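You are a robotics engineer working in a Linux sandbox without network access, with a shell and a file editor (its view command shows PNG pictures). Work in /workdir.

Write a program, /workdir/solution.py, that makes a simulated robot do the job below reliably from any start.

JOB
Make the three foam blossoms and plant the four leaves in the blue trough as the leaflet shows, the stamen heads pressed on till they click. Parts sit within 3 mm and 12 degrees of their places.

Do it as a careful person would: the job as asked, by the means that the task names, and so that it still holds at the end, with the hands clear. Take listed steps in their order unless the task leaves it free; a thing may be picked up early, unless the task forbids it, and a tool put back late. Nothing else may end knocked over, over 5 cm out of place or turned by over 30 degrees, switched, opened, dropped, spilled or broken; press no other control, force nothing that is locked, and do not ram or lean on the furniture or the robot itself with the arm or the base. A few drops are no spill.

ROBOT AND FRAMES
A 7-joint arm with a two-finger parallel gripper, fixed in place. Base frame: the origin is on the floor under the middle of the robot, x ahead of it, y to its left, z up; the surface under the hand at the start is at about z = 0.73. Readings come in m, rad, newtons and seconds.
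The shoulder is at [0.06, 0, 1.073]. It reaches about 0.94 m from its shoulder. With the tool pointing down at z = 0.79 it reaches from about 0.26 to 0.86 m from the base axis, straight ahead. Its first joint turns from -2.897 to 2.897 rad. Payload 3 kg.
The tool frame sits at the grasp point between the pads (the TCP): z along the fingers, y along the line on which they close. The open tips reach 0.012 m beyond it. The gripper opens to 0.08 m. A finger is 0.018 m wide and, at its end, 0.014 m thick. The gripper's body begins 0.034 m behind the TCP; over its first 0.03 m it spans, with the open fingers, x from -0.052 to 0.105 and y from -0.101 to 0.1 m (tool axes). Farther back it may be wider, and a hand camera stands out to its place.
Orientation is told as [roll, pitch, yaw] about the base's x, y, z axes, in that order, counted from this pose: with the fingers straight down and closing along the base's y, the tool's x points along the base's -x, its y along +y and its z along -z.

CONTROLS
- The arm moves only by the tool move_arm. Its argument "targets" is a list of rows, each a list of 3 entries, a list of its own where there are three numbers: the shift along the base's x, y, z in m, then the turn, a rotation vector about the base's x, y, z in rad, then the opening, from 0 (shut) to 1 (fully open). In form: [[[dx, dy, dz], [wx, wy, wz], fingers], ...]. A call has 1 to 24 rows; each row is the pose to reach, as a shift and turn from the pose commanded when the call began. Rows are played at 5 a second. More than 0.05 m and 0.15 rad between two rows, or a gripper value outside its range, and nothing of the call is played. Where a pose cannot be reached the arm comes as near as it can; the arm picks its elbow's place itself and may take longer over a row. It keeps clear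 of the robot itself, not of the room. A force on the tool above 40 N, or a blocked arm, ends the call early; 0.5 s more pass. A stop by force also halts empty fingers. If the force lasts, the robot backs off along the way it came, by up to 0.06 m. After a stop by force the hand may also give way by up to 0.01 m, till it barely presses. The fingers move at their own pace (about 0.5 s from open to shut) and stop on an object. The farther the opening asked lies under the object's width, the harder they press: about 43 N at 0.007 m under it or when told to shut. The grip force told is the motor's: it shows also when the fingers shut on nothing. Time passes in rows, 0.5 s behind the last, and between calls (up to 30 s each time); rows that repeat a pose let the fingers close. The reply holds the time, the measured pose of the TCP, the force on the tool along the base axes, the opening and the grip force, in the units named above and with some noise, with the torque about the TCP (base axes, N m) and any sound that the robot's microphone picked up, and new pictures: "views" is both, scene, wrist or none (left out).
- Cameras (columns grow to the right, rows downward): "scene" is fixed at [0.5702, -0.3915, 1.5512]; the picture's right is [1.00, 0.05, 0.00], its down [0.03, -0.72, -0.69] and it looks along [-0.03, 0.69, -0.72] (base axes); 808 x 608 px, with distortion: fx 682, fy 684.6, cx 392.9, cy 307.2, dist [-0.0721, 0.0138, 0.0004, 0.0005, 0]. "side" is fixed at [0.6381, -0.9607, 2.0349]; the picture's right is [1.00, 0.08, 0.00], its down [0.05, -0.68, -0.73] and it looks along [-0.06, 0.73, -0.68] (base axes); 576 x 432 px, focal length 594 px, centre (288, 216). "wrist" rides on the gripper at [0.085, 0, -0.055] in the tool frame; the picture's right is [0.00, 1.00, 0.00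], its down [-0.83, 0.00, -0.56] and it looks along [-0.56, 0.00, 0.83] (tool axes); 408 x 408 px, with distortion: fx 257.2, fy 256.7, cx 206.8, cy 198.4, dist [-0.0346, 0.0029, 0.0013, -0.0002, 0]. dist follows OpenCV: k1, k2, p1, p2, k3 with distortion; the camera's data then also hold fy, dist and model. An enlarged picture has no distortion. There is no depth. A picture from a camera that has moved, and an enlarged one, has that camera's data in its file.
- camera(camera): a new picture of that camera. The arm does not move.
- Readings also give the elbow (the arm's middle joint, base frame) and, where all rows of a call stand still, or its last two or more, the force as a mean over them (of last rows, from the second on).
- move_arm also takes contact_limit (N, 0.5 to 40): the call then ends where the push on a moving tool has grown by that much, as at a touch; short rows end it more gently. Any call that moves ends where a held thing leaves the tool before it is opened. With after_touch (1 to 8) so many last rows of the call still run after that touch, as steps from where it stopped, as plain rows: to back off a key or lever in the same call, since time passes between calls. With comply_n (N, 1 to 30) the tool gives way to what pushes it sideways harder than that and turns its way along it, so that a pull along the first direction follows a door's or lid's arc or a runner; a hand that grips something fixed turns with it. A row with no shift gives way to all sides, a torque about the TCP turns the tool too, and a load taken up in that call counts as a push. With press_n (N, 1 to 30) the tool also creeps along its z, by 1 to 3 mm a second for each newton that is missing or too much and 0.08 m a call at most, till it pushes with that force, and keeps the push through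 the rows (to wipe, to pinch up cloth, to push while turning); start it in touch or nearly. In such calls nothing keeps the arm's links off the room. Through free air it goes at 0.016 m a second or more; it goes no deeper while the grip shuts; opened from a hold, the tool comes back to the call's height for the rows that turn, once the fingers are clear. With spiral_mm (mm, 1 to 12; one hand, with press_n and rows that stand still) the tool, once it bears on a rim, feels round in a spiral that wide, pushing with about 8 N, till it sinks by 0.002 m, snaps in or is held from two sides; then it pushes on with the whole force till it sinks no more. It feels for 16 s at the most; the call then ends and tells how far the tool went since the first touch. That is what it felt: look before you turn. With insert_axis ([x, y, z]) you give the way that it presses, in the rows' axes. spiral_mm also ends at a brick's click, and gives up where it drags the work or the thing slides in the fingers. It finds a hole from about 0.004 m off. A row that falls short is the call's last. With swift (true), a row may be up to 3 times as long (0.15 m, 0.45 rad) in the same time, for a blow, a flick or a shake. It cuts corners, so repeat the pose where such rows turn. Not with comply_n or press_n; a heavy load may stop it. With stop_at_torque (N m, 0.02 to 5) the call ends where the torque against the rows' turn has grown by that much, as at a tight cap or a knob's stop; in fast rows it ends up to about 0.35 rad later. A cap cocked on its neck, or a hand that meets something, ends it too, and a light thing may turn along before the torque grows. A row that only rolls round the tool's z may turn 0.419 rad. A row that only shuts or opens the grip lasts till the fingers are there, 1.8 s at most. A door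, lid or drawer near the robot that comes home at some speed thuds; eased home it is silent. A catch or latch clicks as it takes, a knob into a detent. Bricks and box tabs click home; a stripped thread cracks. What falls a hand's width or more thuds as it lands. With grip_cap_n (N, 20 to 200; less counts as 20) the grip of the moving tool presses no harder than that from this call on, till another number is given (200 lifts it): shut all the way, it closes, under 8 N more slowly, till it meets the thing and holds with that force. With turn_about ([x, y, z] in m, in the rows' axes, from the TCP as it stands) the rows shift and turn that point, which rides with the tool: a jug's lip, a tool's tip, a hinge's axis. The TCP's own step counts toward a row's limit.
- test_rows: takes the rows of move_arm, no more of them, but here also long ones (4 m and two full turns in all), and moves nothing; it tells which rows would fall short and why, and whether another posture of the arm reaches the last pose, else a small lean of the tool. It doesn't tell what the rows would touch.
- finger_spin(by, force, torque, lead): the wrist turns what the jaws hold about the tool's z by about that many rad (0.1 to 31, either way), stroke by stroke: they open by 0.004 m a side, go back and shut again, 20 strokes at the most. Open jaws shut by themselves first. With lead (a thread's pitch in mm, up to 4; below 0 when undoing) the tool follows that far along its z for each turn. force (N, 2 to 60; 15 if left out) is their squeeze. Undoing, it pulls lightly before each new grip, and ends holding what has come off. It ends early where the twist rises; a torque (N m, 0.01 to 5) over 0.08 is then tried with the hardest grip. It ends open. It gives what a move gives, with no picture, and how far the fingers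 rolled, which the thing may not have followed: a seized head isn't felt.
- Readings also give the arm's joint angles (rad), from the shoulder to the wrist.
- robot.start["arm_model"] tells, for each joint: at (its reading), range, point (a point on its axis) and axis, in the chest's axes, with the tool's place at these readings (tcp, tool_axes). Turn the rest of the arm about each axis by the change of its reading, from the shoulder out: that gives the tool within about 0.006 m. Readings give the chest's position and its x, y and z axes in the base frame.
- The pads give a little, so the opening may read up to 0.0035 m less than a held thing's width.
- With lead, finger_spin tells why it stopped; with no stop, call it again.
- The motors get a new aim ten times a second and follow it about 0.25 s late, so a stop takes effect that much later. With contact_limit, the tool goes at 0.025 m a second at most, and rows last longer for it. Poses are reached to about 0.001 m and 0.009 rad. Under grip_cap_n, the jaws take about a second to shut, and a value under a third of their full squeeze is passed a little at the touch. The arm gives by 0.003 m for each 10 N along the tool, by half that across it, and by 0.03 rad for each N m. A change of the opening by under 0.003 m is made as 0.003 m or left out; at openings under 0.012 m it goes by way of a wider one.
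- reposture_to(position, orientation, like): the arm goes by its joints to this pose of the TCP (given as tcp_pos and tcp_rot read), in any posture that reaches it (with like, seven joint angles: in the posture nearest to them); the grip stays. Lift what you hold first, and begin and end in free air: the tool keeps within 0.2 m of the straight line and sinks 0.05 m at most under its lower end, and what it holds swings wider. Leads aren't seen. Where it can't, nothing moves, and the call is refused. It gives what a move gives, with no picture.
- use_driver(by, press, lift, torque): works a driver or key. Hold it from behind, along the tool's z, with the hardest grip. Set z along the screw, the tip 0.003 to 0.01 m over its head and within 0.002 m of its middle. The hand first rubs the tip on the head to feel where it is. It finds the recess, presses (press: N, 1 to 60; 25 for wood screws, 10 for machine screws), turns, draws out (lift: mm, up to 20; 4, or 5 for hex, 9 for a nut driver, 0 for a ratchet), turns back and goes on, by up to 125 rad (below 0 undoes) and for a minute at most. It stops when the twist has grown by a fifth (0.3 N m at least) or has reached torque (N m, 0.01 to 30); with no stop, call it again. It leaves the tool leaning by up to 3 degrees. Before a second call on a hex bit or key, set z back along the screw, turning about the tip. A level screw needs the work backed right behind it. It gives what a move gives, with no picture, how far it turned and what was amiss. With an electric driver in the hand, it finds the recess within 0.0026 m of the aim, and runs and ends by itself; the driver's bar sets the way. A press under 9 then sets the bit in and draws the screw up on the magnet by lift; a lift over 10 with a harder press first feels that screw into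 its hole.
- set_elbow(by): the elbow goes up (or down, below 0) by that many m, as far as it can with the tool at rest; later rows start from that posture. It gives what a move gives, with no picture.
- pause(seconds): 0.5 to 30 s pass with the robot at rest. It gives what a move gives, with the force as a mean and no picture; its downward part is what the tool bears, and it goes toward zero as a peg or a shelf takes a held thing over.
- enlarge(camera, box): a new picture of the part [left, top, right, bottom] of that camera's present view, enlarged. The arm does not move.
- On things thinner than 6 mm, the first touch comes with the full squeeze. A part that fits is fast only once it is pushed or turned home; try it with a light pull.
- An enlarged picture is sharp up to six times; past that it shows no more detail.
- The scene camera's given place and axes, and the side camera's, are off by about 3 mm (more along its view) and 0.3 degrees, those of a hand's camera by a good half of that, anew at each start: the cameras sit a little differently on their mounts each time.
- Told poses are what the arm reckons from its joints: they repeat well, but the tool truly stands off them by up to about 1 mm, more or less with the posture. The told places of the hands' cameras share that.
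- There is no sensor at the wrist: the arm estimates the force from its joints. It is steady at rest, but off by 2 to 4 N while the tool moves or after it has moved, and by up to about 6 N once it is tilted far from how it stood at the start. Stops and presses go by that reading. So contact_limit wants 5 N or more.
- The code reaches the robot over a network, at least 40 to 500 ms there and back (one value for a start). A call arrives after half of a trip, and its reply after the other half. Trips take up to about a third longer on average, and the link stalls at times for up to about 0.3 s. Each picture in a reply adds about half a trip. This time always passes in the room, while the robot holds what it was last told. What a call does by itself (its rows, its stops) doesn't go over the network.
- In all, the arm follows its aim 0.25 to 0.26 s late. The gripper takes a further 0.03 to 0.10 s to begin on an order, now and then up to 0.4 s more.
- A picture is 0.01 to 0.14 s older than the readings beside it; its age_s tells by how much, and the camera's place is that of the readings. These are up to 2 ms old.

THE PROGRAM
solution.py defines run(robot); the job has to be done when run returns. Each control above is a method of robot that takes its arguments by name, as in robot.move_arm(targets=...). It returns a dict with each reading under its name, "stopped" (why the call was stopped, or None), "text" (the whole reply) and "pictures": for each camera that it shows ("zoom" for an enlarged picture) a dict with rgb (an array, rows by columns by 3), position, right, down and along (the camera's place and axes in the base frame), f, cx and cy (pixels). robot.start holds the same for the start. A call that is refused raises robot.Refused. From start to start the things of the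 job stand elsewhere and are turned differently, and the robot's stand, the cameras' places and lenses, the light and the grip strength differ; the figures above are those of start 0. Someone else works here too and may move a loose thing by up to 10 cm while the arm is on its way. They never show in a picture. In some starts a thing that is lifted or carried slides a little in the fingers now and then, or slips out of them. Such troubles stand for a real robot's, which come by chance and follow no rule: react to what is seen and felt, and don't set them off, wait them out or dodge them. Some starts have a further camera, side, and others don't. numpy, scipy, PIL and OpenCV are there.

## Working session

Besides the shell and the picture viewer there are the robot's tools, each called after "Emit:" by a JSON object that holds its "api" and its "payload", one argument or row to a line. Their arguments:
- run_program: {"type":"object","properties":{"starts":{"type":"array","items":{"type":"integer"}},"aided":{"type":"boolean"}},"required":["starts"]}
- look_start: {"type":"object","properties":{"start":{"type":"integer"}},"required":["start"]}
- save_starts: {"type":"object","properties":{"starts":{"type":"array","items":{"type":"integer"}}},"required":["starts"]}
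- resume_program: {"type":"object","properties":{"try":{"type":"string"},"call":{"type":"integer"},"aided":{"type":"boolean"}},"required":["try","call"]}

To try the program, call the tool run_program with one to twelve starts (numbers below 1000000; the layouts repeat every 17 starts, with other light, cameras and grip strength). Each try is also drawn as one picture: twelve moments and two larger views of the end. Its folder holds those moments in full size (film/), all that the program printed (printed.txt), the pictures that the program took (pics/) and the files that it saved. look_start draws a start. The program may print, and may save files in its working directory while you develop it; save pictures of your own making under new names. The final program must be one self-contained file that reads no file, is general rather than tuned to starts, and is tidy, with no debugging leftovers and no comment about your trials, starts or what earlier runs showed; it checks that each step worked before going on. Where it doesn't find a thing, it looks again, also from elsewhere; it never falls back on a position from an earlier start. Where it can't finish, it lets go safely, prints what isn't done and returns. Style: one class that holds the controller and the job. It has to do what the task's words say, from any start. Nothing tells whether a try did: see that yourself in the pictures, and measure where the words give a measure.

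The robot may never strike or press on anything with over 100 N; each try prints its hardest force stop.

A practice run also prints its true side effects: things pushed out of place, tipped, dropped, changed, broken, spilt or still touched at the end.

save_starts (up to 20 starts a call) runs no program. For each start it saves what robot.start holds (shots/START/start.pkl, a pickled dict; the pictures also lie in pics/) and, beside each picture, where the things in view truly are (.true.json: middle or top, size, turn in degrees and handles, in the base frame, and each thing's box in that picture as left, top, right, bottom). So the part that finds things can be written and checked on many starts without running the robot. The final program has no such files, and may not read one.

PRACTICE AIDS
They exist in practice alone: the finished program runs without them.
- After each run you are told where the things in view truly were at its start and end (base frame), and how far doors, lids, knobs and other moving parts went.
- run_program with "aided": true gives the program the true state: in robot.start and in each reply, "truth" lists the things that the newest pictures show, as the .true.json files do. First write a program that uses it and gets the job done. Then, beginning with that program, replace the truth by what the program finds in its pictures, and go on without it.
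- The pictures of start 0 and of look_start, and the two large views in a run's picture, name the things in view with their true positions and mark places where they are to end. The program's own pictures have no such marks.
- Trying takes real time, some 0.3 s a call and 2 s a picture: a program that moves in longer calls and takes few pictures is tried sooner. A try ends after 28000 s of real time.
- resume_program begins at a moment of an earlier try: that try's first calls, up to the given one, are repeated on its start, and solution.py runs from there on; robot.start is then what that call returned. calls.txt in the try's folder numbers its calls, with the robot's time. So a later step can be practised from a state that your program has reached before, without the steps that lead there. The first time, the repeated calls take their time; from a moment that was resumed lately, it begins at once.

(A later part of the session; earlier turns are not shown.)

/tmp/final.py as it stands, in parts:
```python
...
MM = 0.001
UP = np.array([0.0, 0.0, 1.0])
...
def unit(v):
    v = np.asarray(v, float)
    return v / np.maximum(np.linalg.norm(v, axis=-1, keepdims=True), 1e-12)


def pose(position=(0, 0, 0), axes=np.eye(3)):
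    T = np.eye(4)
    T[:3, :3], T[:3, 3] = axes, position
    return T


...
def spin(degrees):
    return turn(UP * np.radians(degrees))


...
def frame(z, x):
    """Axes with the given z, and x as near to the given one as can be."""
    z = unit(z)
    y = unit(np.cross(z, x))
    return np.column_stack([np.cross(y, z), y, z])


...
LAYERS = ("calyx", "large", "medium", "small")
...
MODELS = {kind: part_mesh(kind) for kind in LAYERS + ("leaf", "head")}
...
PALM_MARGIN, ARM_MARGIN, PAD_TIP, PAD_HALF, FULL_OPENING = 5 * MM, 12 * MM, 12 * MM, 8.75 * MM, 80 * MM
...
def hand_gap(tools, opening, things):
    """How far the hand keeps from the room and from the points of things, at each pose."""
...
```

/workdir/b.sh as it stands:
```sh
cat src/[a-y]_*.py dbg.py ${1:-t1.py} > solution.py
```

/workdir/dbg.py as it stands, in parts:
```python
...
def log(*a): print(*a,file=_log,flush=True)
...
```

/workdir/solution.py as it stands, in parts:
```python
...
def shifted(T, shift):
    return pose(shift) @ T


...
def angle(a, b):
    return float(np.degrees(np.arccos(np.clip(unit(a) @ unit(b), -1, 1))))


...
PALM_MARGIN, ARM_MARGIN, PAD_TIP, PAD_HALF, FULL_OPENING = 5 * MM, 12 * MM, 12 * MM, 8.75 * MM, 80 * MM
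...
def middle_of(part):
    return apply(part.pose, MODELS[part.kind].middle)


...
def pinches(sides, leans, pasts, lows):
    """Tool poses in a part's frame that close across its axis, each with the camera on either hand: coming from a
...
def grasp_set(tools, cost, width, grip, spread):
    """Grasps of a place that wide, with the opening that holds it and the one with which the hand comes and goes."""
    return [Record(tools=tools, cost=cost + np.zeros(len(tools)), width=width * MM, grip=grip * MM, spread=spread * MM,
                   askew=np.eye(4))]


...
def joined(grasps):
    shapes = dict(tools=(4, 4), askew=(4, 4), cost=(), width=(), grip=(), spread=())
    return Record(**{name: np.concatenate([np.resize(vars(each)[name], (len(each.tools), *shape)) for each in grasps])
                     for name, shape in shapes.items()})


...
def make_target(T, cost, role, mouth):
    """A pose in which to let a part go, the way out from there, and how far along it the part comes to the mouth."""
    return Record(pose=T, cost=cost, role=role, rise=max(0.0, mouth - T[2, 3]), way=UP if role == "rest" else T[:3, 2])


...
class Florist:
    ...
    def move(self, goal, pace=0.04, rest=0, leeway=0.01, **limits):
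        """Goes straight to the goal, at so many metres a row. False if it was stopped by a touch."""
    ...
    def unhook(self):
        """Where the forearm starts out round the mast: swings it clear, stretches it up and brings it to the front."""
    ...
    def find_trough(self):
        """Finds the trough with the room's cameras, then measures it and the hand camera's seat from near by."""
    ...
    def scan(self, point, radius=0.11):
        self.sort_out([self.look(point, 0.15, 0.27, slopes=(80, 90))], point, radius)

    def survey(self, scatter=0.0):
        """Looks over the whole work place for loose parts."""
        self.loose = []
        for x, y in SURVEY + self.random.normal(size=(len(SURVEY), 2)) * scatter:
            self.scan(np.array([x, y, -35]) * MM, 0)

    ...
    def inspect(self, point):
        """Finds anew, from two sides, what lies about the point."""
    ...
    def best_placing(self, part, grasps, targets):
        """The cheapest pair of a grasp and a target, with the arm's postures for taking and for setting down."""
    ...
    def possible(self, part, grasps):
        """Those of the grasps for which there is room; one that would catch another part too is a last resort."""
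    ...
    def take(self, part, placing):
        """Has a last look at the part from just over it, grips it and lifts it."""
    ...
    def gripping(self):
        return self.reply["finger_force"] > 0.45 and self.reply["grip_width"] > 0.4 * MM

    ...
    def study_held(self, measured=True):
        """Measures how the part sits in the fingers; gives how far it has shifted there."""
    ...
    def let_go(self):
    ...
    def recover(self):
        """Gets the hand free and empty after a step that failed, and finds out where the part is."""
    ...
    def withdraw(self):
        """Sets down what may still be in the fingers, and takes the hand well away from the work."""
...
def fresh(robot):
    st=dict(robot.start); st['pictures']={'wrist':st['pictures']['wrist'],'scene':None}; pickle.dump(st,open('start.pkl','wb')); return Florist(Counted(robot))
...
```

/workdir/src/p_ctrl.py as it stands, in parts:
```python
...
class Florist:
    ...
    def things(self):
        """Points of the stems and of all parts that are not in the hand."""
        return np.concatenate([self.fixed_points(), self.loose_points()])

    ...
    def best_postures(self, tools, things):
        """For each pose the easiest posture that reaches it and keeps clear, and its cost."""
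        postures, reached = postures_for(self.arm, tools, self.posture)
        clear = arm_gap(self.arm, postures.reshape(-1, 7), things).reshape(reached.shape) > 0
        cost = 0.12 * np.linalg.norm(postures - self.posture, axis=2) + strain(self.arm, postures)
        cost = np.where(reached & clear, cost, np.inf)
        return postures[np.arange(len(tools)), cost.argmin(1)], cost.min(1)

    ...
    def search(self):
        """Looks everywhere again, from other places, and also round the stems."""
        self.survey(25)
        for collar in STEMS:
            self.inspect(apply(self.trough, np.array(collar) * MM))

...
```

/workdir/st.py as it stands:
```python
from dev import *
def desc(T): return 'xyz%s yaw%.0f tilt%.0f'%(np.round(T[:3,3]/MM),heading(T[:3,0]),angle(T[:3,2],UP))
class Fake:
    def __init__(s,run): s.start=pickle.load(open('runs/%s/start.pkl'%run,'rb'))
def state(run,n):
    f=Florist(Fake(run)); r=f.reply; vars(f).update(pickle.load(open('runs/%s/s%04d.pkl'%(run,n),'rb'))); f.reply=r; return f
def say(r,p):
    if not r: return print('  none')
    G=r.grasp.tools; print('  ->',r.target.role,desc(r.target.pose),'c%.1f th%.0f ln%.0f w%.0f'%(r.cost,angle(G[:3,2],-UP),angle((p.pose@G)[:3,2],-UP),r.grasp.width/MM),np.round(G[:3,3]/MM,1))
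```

```bash
cd /workdir && export OMP_NUM_THREADS=1 OPENBLAS_NUM_THREADS=1 && cat > q3.py <<'E'
from st import *
f=state('052_start87',927)
p=[q for q in f.loose if q.kind=='large'][0]; print(desc(p.pose)); sh=f.arm.points[1]; print('shoulder',sh)
out=unit((p.pose[:3,3]-sh)*[1,1,0]); R=np.linalg.norm((p.pose[:3,3]-sh)[:2]); print('R',R)
for roll in (0,90,180,270):
  row=[]
  for lean in range(0,85,10):
    z=out*np.sin(np.radians(lean))-UP*np.cos(np.radians(lean))
    rs=np.arange(.78,1.02,.005)
    tools=np.array([pose(np.r_[sh[:2]+out[:2]*r,BENCH[2,1]+.012],frame(z,out+UP*.5))@spin(roll)@pose(UP*-PAD_TIP) for r in rs])
    q,c=f.best_postures(tools,f.things()); g=hand_gap(tools,0.,f.things())
    ok=np.isfinite(c); row.append('%d:%s%s'%(lean,'%.3f'%rs[ok].max() if ok.any() else '-','' if g[-1]>0 else '(hand)'))
  print(roll,*row)
print(f.arm.limits)
E
python3 q3.py
```

```text
xyz[-548.  122.  -47.] yaw42 tilt0
shoulder [ 0.1216 -0.5517  0.2975]
R 0.9499623588751074
0 0:0.795 10:0.825 20:0.855 30:0.875 40:0.885 50:0.865(hand) 60:0.860(hand) 70:-(hand) 80:-(hand)
90 0:0.795 10:0.825 20:0.855 30:0.875(hand) 40:0.885(hand) 50:0.865(hand) 60:0.855(hand) 70:-(hand) 80:-(hand)
180 0:0.795 10:0.825 20:0.855 30:0.875 40:0.885(hand) 50:0.865(hand) 60:0.860(hand) 70:-(hand) 80:-(hand)
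270 0:0.795 10:0.825 20:0.855 30:0.875(hand) 40:0.885(hand) 50:0.865(hand) 60:0.860(hand) 70:-(hand) 80:-(hand)
[[-2.8023 -0.9    -2.8023  0.66   -2.8023  0.1    -3.5877]
 [ 1.98    1.6679  2.8023  2.9769  2.8023  2.5     2.0169]]
```

```bash
cd /workdir && cat > chk42.py <<'E'
import re,glob,collections,numpy as np
rows=[]
for f in sorted(glob.glob('runs/04[34]_*/log.txt')+glob.glob('runs/05[2-9]_*/log.txt')):
    L=open(f).read().split('\n'); kind=None
    for i,l in enumerate(L):
        if l.startswith(' plan'):
            m=re.search(r'xyz\[([^]]*)\] yaw(\S+) tilt(\S+) -> (\w+).*G \[([^]]*)\] th(\d+) ln(\d+) w(\d+)',l)
            w=int(m[8])
            if w<30: continue
            g=None; res='ok'; moved=None
            for j in range(i+1,min(i+14,len(L))):
                if L[j].startswith('  grip'): g=re.search(r'w([\d.]+) g([\d.]+)',L[j]).groups()
                if 'not in the fingers' in L[j] and g: res='lost'; 
                if res=='lost' and L[j].startswith(' look1'):
                    p=np.array(m[1].split(),float)[:2]; c=[np.array(x.split(),float) for x in re.findall(r'(?:large|medium|small|calyx)\[([^]]*)\]',L[j])]
                    moved=min([np.linalg.norm(x-p) for x in c],default=-1); break
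                if L[j].startswith('  held') and res=='ok' or L[j].startswith('=='): break
            if g: rows.append((f[5:16],w,int(m[6]),int(m[7]),float(m[3]),m[5],float(g[0]),float(g[1]),res,moved))
T=collections.defaultdict(list)
for r in rows: T[(r[1],0 if r[2]<5 else 9 if r[2]<15 else 18 if r[2]<23 else 27,'tilt' if r[4]>3 else '')].append(r)
for k in sorted(T):
    v=T[k]; print(k,len(v),'lost',[(r[0][2:].replace('_start','/'),r[7],None if r[9] is None else int(r[9])) for r in v if r[8]=='lost'],'g',np.round(np.percentile([r[7] for r in v if r[8]=='ok'] or [0],[10,50,90]),1))
E
python3 chk42.py
```

```text
(31, 0, '') 1 lost [] g [3. 3. 3.]
(32, 0, '') 2 lost [] g [3.4 4.  4.6]
(33, 0, '') 56 lost [] g [1.4 2.  2.8]
(33, 9, '') 29 lost [] g [1.4 1.9 2.5]
(33, 18, '') 2 lost [('4/82', 0.1, 70)] g [2.6 2.6 2.6]
(33, 27, '') 4 lost [] g [1.1 1.4 2.1]
(38, 0, '') 44 lost [('3/62', 0.1, 4), ('2/86', 12.7, 3)] g [2.2 2.7 3.3]
(38, 9, '') 32 lost [('3/57', 7.0, 2), ('3/59', 0.0, 3), ('3/62', 0.0, 3), ('3/66', 0.1, 3), ('2/93', 0.0, 2)] g [2.2 2.5 3.3]
(38, 18, '') 14 lost [('3/66', 0.1, 5)] g [2.1 2.7 4. ]
(38, 27, '') 7 lost [('4/68', 12.4, 2), ('4/84', 0.0, 35)] g [2.4 2.7 3.1]
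(39, 27, '') 1 lost [] g [1.7 1.7 1.7]
(40, 27, '') 4 lost [] g [1.6 2.  2.3]
(41, 27, '') 1 lost [] g [1.3 1.3 1.3]
(47, 0, '') 64 lost [('3/62', 1.3, 1), ('4/68', 2.1, 0), ('4/68', 18.6, 0), ('2/86', 12.0, 1)] g [2.5 3.1 3.7]
(47, 0, 'tilt') 17 lost [('4/80', 0.0, 0)] g [2.5 3.1 4. ]
(47, 9, '') 2 lost [] g [3.3 3.4 3.6]
(47, 18, '') 1 lost [] g [3.2 3.2 3.2]
(47, 18, 'tilt') 2 lost [] g [3.1 3.3 3.5]
(47, 27, 'tilt') 2 lost [('4/70', 0.1, 3), ('4/70', 0.1, 11)] g [0. 0. 0.]
(56, 0, '') 70 lost [('3/57', 0.0, 2), ('3/57', 9.4, 3), ('3/59', 0.1, 80), ('3/64', 17.2, 3), ('4/68', 0.1, 4)] g [2.2 2.8 3.3]
(56, 0, 'tilt') 6 lost [] g [2.8 3.  7.2]
(56, 9, '') 1 lost [] g [2.6 2.6 2.6]
(56, 9, 'tilt') 6 lost [('2/93', 0.2, 9), ('2/93', 0.0, 3), ('2/93', 0.0, 1)] g [2.7 2.8 3. ]
(56, 18, '') 3 lost [] g [ 2.5  2.7 16.8]
(56, 18, 'tilt') 4 lost [('2/93', 0.1, 4)] g [2.2 2.8 3.1]
(56, 27, '') 5 lost [('4/68', 0.1, 7), ('4/70', 0.1, 6), ('4/78', 0.1, 8), ('2/85', 0.0, 5)] g [2.5 2.5 2.5]
(59, 27, '') 4 lost [('4/70', 0.5, 3)] g [1.7 1.8 2.1]
(59, 27, 'tilt') 2 lost [('4/70', 0.1, 16), ('2/87', 0.0, 119)] g [0. 0. 0.]
```

```bash
cd /workdir; cp -r src src_052; export OMP_NUM_THREADS=1 OPENBLAS_NUM_THREADS=1 && cat > q4.py <<'E'
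from st import *
for kind in LAYERS:
    P=MODELS[kind].points/MM
    for name,ax in (('cross',1),('tip',0)):
        for sg in (1,-1):
            y=sg*P[:,ax]; o=1-ax
            if name=='tip': y=np.where(np.abs(P[:,o])<8.75,y,0)
            for d in (1,2.5,4):
                s=y>y.max()-d
                print(kind,name,sg,'max%.1f'%y.max(),'d',d,'x %.1f..%.1f'%(P[s,o].min(),P[s,o].max()),'z %.1f..%.1f'%(P[s,2].min(),P[s,2].max()),end=' | ')
            print()
            if name=='cross': break
E
python3 q4.py
```

```text
calyx cross 1 max16.3 d 1 x 3.6..5.7 z 7.9..9.1 | calyx cross 1 max16.3 d 2.5 x 1.7..6.2 z 7.9..9.6 | calyx cross 1 max16.3 d 4 x 0.2..6.7 z 7.9..10.3 | 
calyx tip 1 max17.1 d 1 x -0.8..0.8 z 7.9..8.8 | calyx tip 1 max17.1 d 2.5 x -1.8..1.8 z 7.9..9.3 | calyx tip 1 max17.1 d 4 x -3.0..3.0 z 7.9..10.0 | 
calyx tip -1 max13.5 d 1 x -8.7..8.7 z 8.3..9.6 | calyx tip -1 max13.5 d 2.5 x -8.7..8.7 z 8.3..10.6 | calyx tip -1 max13.5 d 4 x -8.7..8.7 z 8.3..10.9 | 
large cross 1 max29.3 d 1 x 1.1..10.4 z 8.9..12.3 | large cross 1 max29.3 d 2.5 x -1.5..12.4 z 7.3..12.6 | large cross 1 max29.3 d 4 x -2.8..14.2 z 5.9..12.6 | 
large tip 1 max30.4 d 1 x -4.5..4.5 z 10.4..12.6 | large tip 1 max30.4 d 2.5 x -6.7..6.7 z 8.4..12.6 | large tip 1 max30.4 d 4 x -8.7..8.7 z 7.4..12.6 | 
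large tip -1 max26.5 d 1 x -8.4..8.4 z 6.6..9.3 | large tip -1 max26.5 d 2.5 x -8.4..8.4 z 5.3..9.3 | large tip -1 max26.5 d 4 x -8.4..8.4 z 4.7..9.3 | 
medium cross 1 max24.6 d 1 x -0.1..8.2 z 9.2..14.2 | medium cross 1 max24.6 d 2.5 x -2.0..11.0 z 6.8..14.2 | medium cross 1 max24.6 d 4 x -2.5..13.3 z 6.0..14.2 | 
medium tip 1 max25.1 d 1 x -4.5..4.5 z 10.1..14.2 | medium tip 1 max25.1 d 2.5 x -7.5..7.5 z 8.3..14.2 | medium tip 1 max25.1 d 4 x -8.5..8.5 z 6.2..14.2 | 
medium tip -1 max22.9 d 1 x -8.5..8.4 z 7.1..11.2 | medium tip -1 max22.9 d 2.5 x -8.5..8.5 z 6.0..11.2 | medium tip -1 max22.9 d 4 x -8.5..8.5 z 4.4..11.2 | 
small cross 1 max20.1 d 1 x -0.7..7.1 z 8.9..15.2 | small cross 1 max20.1 d 2.5 x -1.6..9.5 z 7.0..15.2 | small cross 1 max20.1 d 4 x -2.4..11.1 z 4.7..15.2 | 
small tip 1 max20.6 d 1 x -4.8..4.8 z 10.8..15.2 | small tip 1 max20.6 d 2.5 x -6.6..6.6 z 7.5..15.2 | small tip 1 max20.6 d 4 x -7.1..7.1 z 6.5..15.2 | 
small tip -1 max18.7 d 1 x -8.3..8.3 z 7.9..12.9 | small tip -1 max18.7 d 2.5 x -8.5..8.5 z 5.3..13.7 | small tip -1 max18.7 d 4 x -8.5..8.5 z 4.4..13.7 | 
```

```bash
cd /workdir && cat > t4.py <<'E'
GEO=dict(large=(58.8,5,56.5,4),medium=(49.4,4.2,47,6))
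def variant(kind,way,lean,low,sq,half):
    wx,c,wt,lt=GEO[kind]; th=np.radians(lean); base=(PAD_HALF*np.cos(th))/MM
    if way=='X':
        depth=(11-low-8.75*np.sin(th))/np.cos(th); past=base+depth*np.sin(th)+(-c if half==0 else c); w=wx; side=half
    else: past=base+6*np.sin(th); w=wt; side=90+half
    return joined(grasp_set(pinches(np.arange(5)*72+side,lean,past,low),0,w,w-sq,1.05*w+10))
VARS=[('X',27,1,8.3),('X',27,1,5),('X',36,1,8.3),('X',36,1,5),('X',27,4,8.3),('X',27,4,5),('X',27,4,3.5),('T',27,1.75,9),('T',27,1.75,5)]
def run(robot):
    globals()['CAP']=1050
    f=fresh(robot); f.unhook(); f.find_trough(); f.survey(); rng=np.random.default_rng(int(abs(f.world[0,3])*1e6)); n=rng.integers(9)
    try:
      for trial in range(60):
        try:
            n+=1; way,lean,low,sq=VARS[n%len(VARS)]; half=180*rng.integers(2); kind='large' if rng.random()<.7 else 'medium'
            C=[p for p in f.loose if p.sure and p.kind==kind]; part=C[rng.integers(len(C))]; pt=middle_of(part)
            f.inspect(pt); C=[p for p in f.loose if p.sure and p.kind==kind and np.linalg.norm(middle_of(p)-pt)<.04]
            if not C: f.scan(pt); continue
            part=C[0]; placing=None
            for half in (half,180-half):
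                G=f.possible(part,variant(kind,way,lean,low,sq*(1 if kind=='large' else .85),half))
                placing=f.best_placing(part,G,[make_target(shifted(part.pose,UP*3*MM),0,'rest',-1)]) if len(G.cost) else None
                if placing: break
            if not placing: n-=rng.random()<.7; log('noplan'); continue
            T0=part.pose.copy(); tag='TRIAL %s %s lean%d low%.0f sq%.1f half%d tilt%.0f z%.0f'%(kind,way,lean,low,sq,half,angle(T0[:3,2],UP),T0[2,3]/MM)
            try: f.take(part,placing)
            except Trouble as e:
                held=f.held; g=f.reply['finger_force']
                if held and f.gripping(): log(tag,'UNSEEN')
                f.recover()
                d=min([np.linalg.norm((p.pose-T0)[:2,3]) for p in f.loose if p.kind==kind and p.sure],default=-1)
                log(tag,'LOST' if 'not in the' in str(e) else 'OTHER','%.0f'%(d/MM)); continue
            g=f.reply['finger_force']; up=f.tool
            f.move(shifted(up,UP*.05),.04); f.move(up,.04,1)
            try: mv=f.study_held()
            except Trouble: log(tag,'LATER'); f.recover(); continue
            log(tag,'OK g%.1f moved%.1f turn%.1f'%(g,mv/MM,angle(part.pose[:3,2],T0[:3,2])))
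            f.move(shifted(f.tool,(T0[:3,3]-part.pose[:3,3])+UP*1.5*MM),.006,1,contact_limit=7); f.let_go()
        except (Trouble,f.robot.Refused,ValueError) as e: log('skip',e); f.recover()
    except Impasse: pass
    globals()['CAP']=1e9; f.withdraw()
E
sh b.sh t4.py; python3 -c "import ast;ast.parse(open('solution.py').read())"
```

```text
(no output)
```

Emit:
{"api": "run_program", "payload": {
  "starts": [0,2,8,10,5,7]
}}

```text
start 0: the program ran to its end; ended at 1626 s after 1051 calls; force stops 0; side effects: none; picture: runs/053_start0/film.png
truly, at the start (base frame, m): calyx middle [0.358, 0.471, 0.742], turned -120.0 degrees; large petal layer middle [0.419, 0.75, 0.742], turned -120.0 degrees; medium petal layer middle [0.287, 0.539, 0.743], turned 120.0 degrees; small petal layer middle [0.478, 0.445, 0.744], turned -141.0 degrees; calyx middle [0.43, 0.472, 0.742], turned 124.0 degrees; large petal layer middle [0.295, 0.694, 0.742], turned 26.0 degrees; medium petal layer middle [0.392, 0.619, 0.743], turned -11.0 degrees; small petal layer middle [0.52, 0.397, 0.744], turned 140.0 degrees; calyx middle [0.583, 0.597, 0.742], turned 15.0 degrees; large petal layer middle [0.332, 0.806, 0.736], turned -136.0 degrees; medium petal layer middle [0.459, 0.667, 0.743], turned -138.0 degrees; small petal layer middle [0.585, 0.33, 0.744], turned 55.0 degrees; leaf pick middle [0.596, 0.127, 0.744], turned -65.0 degrees; leaf pick middle [0.783, 0.033, 0.745], turned 45.0 degrees; leaf pick middle [0.636, 0.105, 0.749], turned -119.0 degrees; leaf pick middle [0.838, 0.341, 0.751], turned 64.0 degrees
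truly, at the end (base frame, m): calyx middle [0.358, 0.471, 0.742], turned -120.0 degrees; large petal layer middle [0.432, 0.75, 0.742], turned -138.0 degrees; medium petal layer middle [0.289, 0.543, 0.743], turned 120.0 degrees; small petal layer middle [0.478, 0.445, 0.744], turned -141.0 degrees; calyx middle [0.43, 0.472, 0.742], turned 124.0 degrees; large petal layer middle [0.306, 0.697, 0.742], turned 17.0 degrees; medium petal layer middle [0.411, 0.639, 0.743], turned -53.0 degrees; small petal layer middle [0.52, 0.397, 0.744], turned 140.0 degrees; calyx middle [0.583, 0.597, 0.742], turned 15.0 degrees; large petal layer middle [0.332, 0.806, 0.736], turned -136.0 degrees; medium petal layer middle [0.463, 0.665, 0.743], turned -137.0 degrees; small petal layer middle [0.585, 0.33, 0.744], turned 55.0 degrees; leaf pick middle [0.596, 0.127, 0.744], turned -65.0 degrees; leaf pick middle [0.783, 0.033, 0.745], turned 45.0 degrees; leaf pick middle [0.636, 0.105, 0.749], turned -119.0 degrees; leaf pick middle [0.838, 0.341, 0.751], turned 64.0 degrees

start 2: the program ran to its end; ended at 1540 s after 1051 calls; force stops 0; side effects: blossom large is still touched; picture: runs/053_start2/film.png
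truly, at the start (base frame, m): calyx middle [0.141, 0.491, 0.742], turned -98.0 degrees; large petal layer middle [-0.016, 0.648, 0.742], turned -25.0 degrees; medium petal layer middle [0.02, 0.553, 0.743], turned 109.0 degrees; small petal layer middle [0.191, 0.459, 0.744], turned -27.0 degrees; calyx middle [0.425, 0.583, 0.742], turned 131.0 degrees; large petal layer middle [0.039, 0.77, 0.738], turned -48.0 degrees; medium petal layer middle [0.222, 0.721, 0.743], turned 74.0 degrees; small petal layer middle [0.255, 0.395, 0.744], turned -2.0 degrees; calyx middle [0.361, 0.595, 0.742], turned 29.0 degrees; large petal layer middle [0.102, 0.836, 0.737], turned -132.0 degrees; medium petal layer middle [0.249, 0.803, 0.737], turned 50.0 degrees; small petal layer middle [0.317, 0.36, 0.744], turned 47.0 degrees; leaf pick middle [0.514, 0.292, 0.751], turned 64.0 degrees; leaf pick middle [0.712, 0.247, 0.746], turned -9.0 degrees; leaf pick middle [0.654, 0.338, 0.751], turned 5.0 degrees; leaf pick middle [0.622, 0.41, 0.749], turned -132.0 degrees
truly, at the end (base frame, m): calyx middle [0.141, 0.491, 0.742], turned -98.0 degrees; large petal layer middle [-0.017, 0.654, 0.742], turned -26.0 degrees; medium petal layer middle [0.023, 0.553, 0.743], turned 109.0 degrees; small petal layer middle [0.191, 0.459, 0.744], turned -27.0 degrees; calyx middle [0.425, 0.583, 0.742], turned 131.0 degrees; large petal layer middle [0.075, 0.655, 0.742], turned -53.0 degrees; medium petal layer middle [0.226, 0.724, 0.743], turned 73.0 degrees; small petal layer middle [0.255, 0.395, 0.744], turned -2.0 degrees; calyx middle [0.361, 0.595, 0.742], turned 29.0 degrees; large petal layer middle [0.159, 0.643, 0.782], turned -138.0 degrees; medium petal layer middle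 [0.254, 0.809, 0.737], turned 51.0 degrees; small petal layer middle [0.317, 0.36, 0.744], turned 47.0 degrees; leaf pick middle [0.514, 0.292, 0.751], turned 64.0 degrees; leaf pick middle [0.712, 0.247, 0.746], turned -9.0 degrees; leaf pick middle [0.654, 0.338, 0.751], turned 5.0 degrees; leaf pick middle [0.622, 0.41, 0.749], turned -132.0 degrees

start 8: the program ran to its end; ended at 1551 s after 1053 calls; force stops 0; side effects: none; picture: runs/053_start8/film.png
truly, at the start (base frame, m): calyx middle [0.413, 0.521, 0.742], turned -43.0 degrees; large petal layer middle [0.139, 0.629, 0.736], turned 160.0 degrees; medium petal layer middle [0.227, 0.391, 0.738], turned 37.0 degrees; small petal layer middle [0.338, 0.378, 0.744], turned -28.0 degrees; calyx middle [0.372, 0.477, 0.742], turned -160.0 degrees; large petal layer middle [0.213, 0.571, 0.742], turned 77.0 degrees; medium petal layer middle [0.321, 0.549, 0.743], turned -11.0 degrees; small petal layer middle [0.437, 0.323, 0.744], turned 0.0 degrees; calyx middle [0.479, 0.579, 0.742], turned -9.0 degrees; large petal layer middle [0.311, 0.741, 0.741], turned -27.0 degrees; medium petal layer middle [0.388, 0.616, 0.743], turned 14.0 degrees; small petal layer middle [0.51, 0.225, 0.744], turned 151.0 degrees; leaf pick middle [0.764, -0.045, 0.745], turned 20.0 degrees; leaf pick middle [0.796, 0.264, 0.735], turned -118.0 degrees; leaf pick middle [0.647, 0.036, 0.751], turned -31.0 degrees; leaf pick middle [0.851, 0.195, 0.751], turned 15.0 degrees
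truly, at the end (base frame, m): calyx middle [0.413, 0.521, 0.742], turned -43.0 degrees; large petal layer middle [0.267, 0.498, 0.742], turned 150.0 degrees; medium petal layer middle [0.333, 0.697, 0.743], turned -75.0 degrees; small petal layer middle [0.338, 0.378, 0.744], turned -28.0 degrees; calyx middle [0.372, 0.477, 0.742], turned -160.0 degrees; large petal layer middle [0.21, 0.559, 0.742], turned 64.0 degrees; medium petal layer middle [0.322, 0.547, 0.743], turned -10.0 degrees; small petal layer middle [0.437, 0.323, 0.744], turned 0.0 degrees; calyx middle [0.479, 0.579, 0.742], turned -9.0 degrees; large petal layer middle [0.29, 0.624, 0.742], turned -45.0 degrees; medium petal layer middle [0.389, 0.616, 0.743], turned 12.0 degrees; small petal layer middle [0.51, 0.225, 0.744], turned 151.0 degrees; leaf pick middle [0.764, -0.045, 0.745], turned 20.0 degrees; leaf pick middle [0.796, 0.264, 0.735], turned -118.0 degrees; leaf pick middle [0.647, 0.036, 0.751], turned -31.0 degrees; leaf pick middle [0.851, 0.195, 0.751], turned 15.0 degrees

start 10: the program ran to its end; ended at 1610 s after 1051 calls; force stops 0; side effects: none; picture: runs/053_start10/film.png
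truly, at the start (base frame, m): calyx middle [0.398, 0.467, 0.742], turned 59.0 degrees; large petal layer middle [0.239, 0.639, 0.742], turned 174.0 degrees; medium petal layer middle [0.332, 0.505, 0.743], turned -60.0 degrees; small petal layer middle [0.439, 0.423, 0.744], turned -27.0 degrees; calyx middle [0.58, 0.6, 0.742], turned -135.0 degrees; large petal layer middle [0.281, 0.723, 0.738], turned -147.0 degrees; medium petal layer middle [0.392, 0.619, 0.743], turned -11.0 degrees; small petal layer middle [0.512, 0.394, 0.744], turned 69.0 degrees; calyx middle [0.489, 0.614, 0.742], turned -116.0 degrees; large petal layer middle [0.325, 0.803, 0.736], turned 113.0 degrees; medium petal layer middle [0.459, 0.687, 0.743], turned 14.0 degrees; small petal layer middle [0.577, 0.349, 0.744], turned -8.0 degrees; leaf pick middle [0.635, 0.174, 0.736], turned -166.0 degrees; leaf pick middle [0.735, 0.014, 0.745], turned -55.0 degrees; leaf pick middle [0.836, 0.347, 0.751], turned -131.0 degrees; leaf pick middle [0.857, 0.309, 0.751], turned -133.0 degrees
truly, at the end (base frame, m): calyx middle [0.398, 0.467, 0.742], turned 59.0 degrees; large petal layer middle [0.246, 0.625, 0.742], turned 112.0 degrees; medium petal layer middle [0.331, 0.528, 0.743], turned -75.0 degrees; small petal layer middle [0.439, 0.423, 0.744], turned -27.0 degrees; calyx middle [0.58, 0.6, 0.742], turned -135.0 degrees; large petal layer middle [0.342, 0.776, 0.743], turned 91.0 degrees; medium petal layer middle [0.416, 0.573, 0.743], turned -10.0 degrees; small petal layer middle [0.512, 0.394, 0.744], turned 69.0 degrees; calyx middle [0.489, 0.614, 0.742], turned -116.0 degrees; large petal layer middle [0.331, 0.804, 0.738], turned 123.0 degrees; medium petal layer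 middle [0.459, 0.687, 0.743], turned 14.0 degrees; small petal layer middle [0.577, 0.349, 0.744], turned -8.0 degrees; leaf pick middle [0.635, 0.174, 0.736], turned -165.0 degrees; leaf pick middle [0.735, 0.014, 0.745], turned -55.0 degrees; leaf pick middle [0.836, 0.347, 0.751], turned -131.0 degrees; leaf pick middle [0.857, 0.309, 0.751], turned -133.0 degrees

start 5: the program ran to its end; ended at 1577 s after 1051 calls; force stops 0; side effects: none; picture: runs/053_start5/film.png
truly, at the start (base frame, m): calyx middle [0.203, 0.447, 0.742], turned 129.0 degrees; large petal layer middle [0.029, 0.647, 0.736], turned -130.0 degrees; medium petal layer middle [0.163, 0.511, 0.743], turned 158.0 degrees; small petal layer middle [0.536, 0.457, 0.744], turned -2.0 degrees; calyx middle [0.26, 0.424, 0.742], turned -160.0 degrees; large petal layer middle [0.217, 0.754, 0.742], turned -59.0 degrees; medium petal layer middle [0.215, 0.584, 0.743], turned -11.0 degrees; small petal layer middle [0.309, 0.356, 0.744], turned 113.0 degrees; calyx middle [0.275, 0.526, 0.742], turned -23.0 degrees; large petal layer middle [0.081, 0.717, 0.736], turned 119.0 degrees; medium petal layer middle [0.282, 0.652, 0.743], turned 14.0 degrees; small petal layer middle [0.386, 0.278, 0.744], turned -30.0 degrees; leaf pick middle [0.579, 0.006, 0.733], turned -118.0 degrees; leaf pick middle [0.531, 0.043, 0.754], turned -17.0 degrees; leaf pick middle [0.771, 0.253, 0.751], turned 19.0 degrees; leaf pick middle [0.76, 0.149, 0.745], turned 179.0 degrees
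truly, at the end (base frame, m): calyx middle [0.203, 0.447, 0.742], turned 129.0 degrees; large petal layer middle [0.083, 0.591, 0.742], turned -153.0 degrees; medium petal layer middle [0.164, 0.51, 0.743], turned 158.0 degrees; small petal layer middle [0.536, 0.457, 0.744], turned -2.0 degrees; calyx middle [0.26, 0.424, 0.742], turned -160.0 degrees; large petal layer middle [0.224, 0.756, 0.742], turned -66.0 degrees; medium petal layer middle [0.218, 0.585, 0.743], turned -11.0 degrees; small petal layer middle [0.309, 0.356, 0.744], turned 113.0 degrees; calyx middle [0.275, 0.526, 0.742], turned -23.0 degrees; large petal layer middle [0.091, 0.728, 0.736], turned 99.0 degrees; medium petal layer middle [0.286, 0.651, 0.743], turned 14.0 degrees; small petal layer middle [0.386, 0.278, 0.744], turned -30.0 degrees; leaf pick middle [0.579, 0.006, 0.733], turned -118.0 degrees; leaf pick middle [0.531, 0.043, 0.754], turned -17.0 degrees; leaf pick middle [0.771, 0.253, 0.751], turned 19.0 degrees; leaf pick middle [0.76, 0.149, 0.745], turned 179.0 degrees

start 7: the program ran to its end; ended at 1415 s after 1051 calls; force stops 0; side effects: blossom medium is still touched; picture: runs/053_start7/film.png
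truly, at the start (base frame, m): calyx middle [0.366, 0.493, 0.742], turned -31.0 degrees; large petal layer middle [0.211, 0.775, 0.736], turned -78.0 degrees; medium petal layer middle [0.334, 0.385, 0.743], turned -9.0 degrees; small petal layer middle [0.586, 0.535, 0.744], turned -71.0 degrees; calyx middle [0.395, 0.599, 0.742], turned 114.0 degrees; large petal layer middle [0.198, 0.646, 0.742], turned -61.0 degrees; medium petal layer middle [0.25, 0.436, 0.737], turned 61.0 degrees; small petal layer middle [0.432, 0.36, 0.744], turned -2.0 degrees; calyx middle [0.456, 0.653, 0.742], turned -154.0 degrees; large petal layer middle [0.293, 0.623, 0.742], turned -61.0 degrees; medium petal layer middle [0.388, 0.687, 0.743], turned 14.0 degrees; small petal layer middle [0.495, 0.297, 0.744], turned 23.0 degrees; leaf pick middle [0.529, 0.128, 0.724], turned -101.0 degrees; leaf pick middle [0.621, 0.279, 0.748], turned -106.0 degrees; leaf pick middle [0.828, 0.29, 0.751], turned 83.0 degrees; leaf pick middle [0.775, 0.354, 0.739], turned -25.0 degrees
truly, at the end (base frame, m): calyx middle [0.366, 0.493, 0.742], turned -31.0 degrees; large petal layer middle [0.23, 0.79, 0.736], turned -117.0 degrees; medium petal layer middle [0.336, 0.384, 0.784], turned -9.0 degrees; small petal layer middle [0.586, 0.535, 0.744], turned -71.0 degrees; calyx middle [0.395, 0.599, 0.742], turned 114.0 degrees; large petal layer middle [0.211, 0.629, 0.742], turned -34.0 degrees; medium petal layer middle [0.25, 0.435, 0.737], turned 60.0 degrees; small petal layer middle [0.432, 0.36, 0.744], turned -2.0 degrees; calyx middle [0.456, 0.653, 0.742], turned -154.0 degrees; large petal layer middle [0.337, 0.55, 0.742], turned -47.0 degrees; medium petal layer middle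 [0.393, 0.688, 0.743], turned 14.0 degrees; small petal layer middle [0.495, 0.297, 0.744], turned 23.0 degrees; leaf pick middle [0.529, 0.128, 0.724], turned -101.0 degrees; leaf pick middle [0.621, 0.279, 0.748], turned -106.0 degrees; leaf pick middle [0.828, 0.29, 0.751], turned 83.0 degrees; leaf pick middle [0.775, 0.354, 0.739], turned -25.0 degrees
```

```bash
cd /workdir && cat > chk43.py <<'E'
import glob,re,collections,sys
T=collections.defaultdict(list)
for f in glob.glob('runs/%s_*/log.txt'%sys.argv[1]):
    for l in open(f):
        if l.startswith('TRIAL'):
            w=l.split(); r=w[9:]; T[tuple(w[2:6])+(w[1],)].append(('n' if w[6]=='half0' else 'f')+('t' if int(w[7][4:])>3 else '')+(':'+r[1][1:]+('/'+r[3][4:] if float(r[3][4:])>4 else '') if r[0]=='OK' else ':'+''.join(r)))
for k in sorted(T): print(*k,'|',*sorted(T[k]))
E
python3 chk43.py 053; grep -c noplan runs/053_*/log.txt
```

```text
T lean27 low2 sq5.0 large | f:0.6/5.9 f:1.2/5.9 f:1.3/4.4 f:1.4/5.0 f:LOST4 n:0.9/5.7 n:1.1 n:1.3/4.4 n:LOST3 n:LOST3 n:LOST5
T lean27 low2 sq5.0 medium | f:1.2/5.0 f:1.6/6.7 f:1.8/5.8 f:2.0/7.0 f:2.1/7.6 ft:1.9/6.5 n:1.2/4.8 n:1.5/4.7 n:1.5/5.5 n:1.8/5.2
T lean27 low2 sq9.0 large | f:2.1 f:3.4 f:LOST4 f:LOST5 f:LOST6 n:3.1/5.9 n:LOST20 n:LOST3 n:LOST4 n:LOST4 n:LOST4 n:LOST7 n:OTHER0
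T lean27 low2 sq9.0 medium | f:2.6 f:2.7 f:3.7 ft:3.3/4.5 n:2.7 n:3.3
X lean27 low1 sq5.0 large | f:0.5 f:0.6 f:0.7/4.5 f:0.9/5.6 f:1.1 f:1.4 f:1.6/5.2 f:LATER f:LOST20 n:0.8 n:1.1 n:1.3 n:1.3 n:1.3
X lean27 low1 sq5.0 medium | f:0.5 f:0.7 f:1.3 ft:0.7 n:0.8 n:1.2
X lean27 low1 sq8.3 large | f:1.7 f:1.7 f:1.7 f:1.9 f:2.0 f:2.0 f:2.2 ft:1.4 n:2.1 n:2.4 n:2.5 n:2.5 n:2.6
X lean27 low1 sq8.3 medium | f:1.7 f:2.1 f:2.4 f:2.5 f:2.6 n:2.4 n:2.8
X lean27 low4 sq3.5 large | f:0.6 f:0.6 f:1.2 f:LATER f:LATER ft:LOST1 ft:LOST187 n:0.8/5.5 n:1.0/6.9 n:LOST10 n:LOST24 n:LOST8 nt:LATER nt:LATER nt:LOST1
X lean27 low4 sq3.5 medium | f:LATER ft:LOST182 n:LOST26 nt:0.8
X lean27 low4 sq5.0 large | f:0.7 f:0.7/4.6 f:0.9 f:0.9 f:1.1 f:1.1 f:1.5/4.7 f:LOST19 ft:1.0/4.6 ft:LOST131 n:0.8/4.1 n:1.1 n:LATER n:LOST3 n:LOST5
X lean27 low4 sq5.0 medium | f:1.7 n:1.1 n:2.0
X lean27 low4 sq8.3 large | f:1.8 f:2.0 f:2.2 f:2.3 ft:1.3 ft:2.1 n:1.0/10.7 n:1.7 n:1.9/4.5 n:2.4 n:LATER n:LOST1 n:LOST51 nt:LOST37
X lean27 low4 sq8.3 medium | f:1.8 f:2.2 f:2.2 f:2.3 n:2.2
X lean36 low1 sq5.0 large | f:0.8 f:0.8/4.7 f:1.0/4.4 f:1.1/4.5 f:1.1/4.7 f:1.2/4.6 f:1.5/4.8 f:LOST75 n:0.5/4.4 n:0.6/4.6 n:0.9/4.1 n:1.0 n:1.5 n:1.6
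X lean36 low1 sq5.0 medium | f:0.9/4.1 f:1.0/6.6 f:1.2 nt:0.9
X lean36 low1 sq8.3 large | f:1.7 f:1.8 f:2.1 n:1.1 n:1.5 n:1.6 n:1.7 n:1.8 n:1.8 n:1.8 n:2.0
X lean36 low1 sq8.3 medium | f:1.8 f:2.2 f:3.0 n:2.2 n:2.4 n:2.6 n:2.8
runs/053_start0/log.txt:6
runs/053_start10/log.txt:14
runs/053_start2/log.txt:5
runs/053_start5/log.txt:0
runs/053_start7/log.txt:0
runs/053_start8/log.txt:2
```

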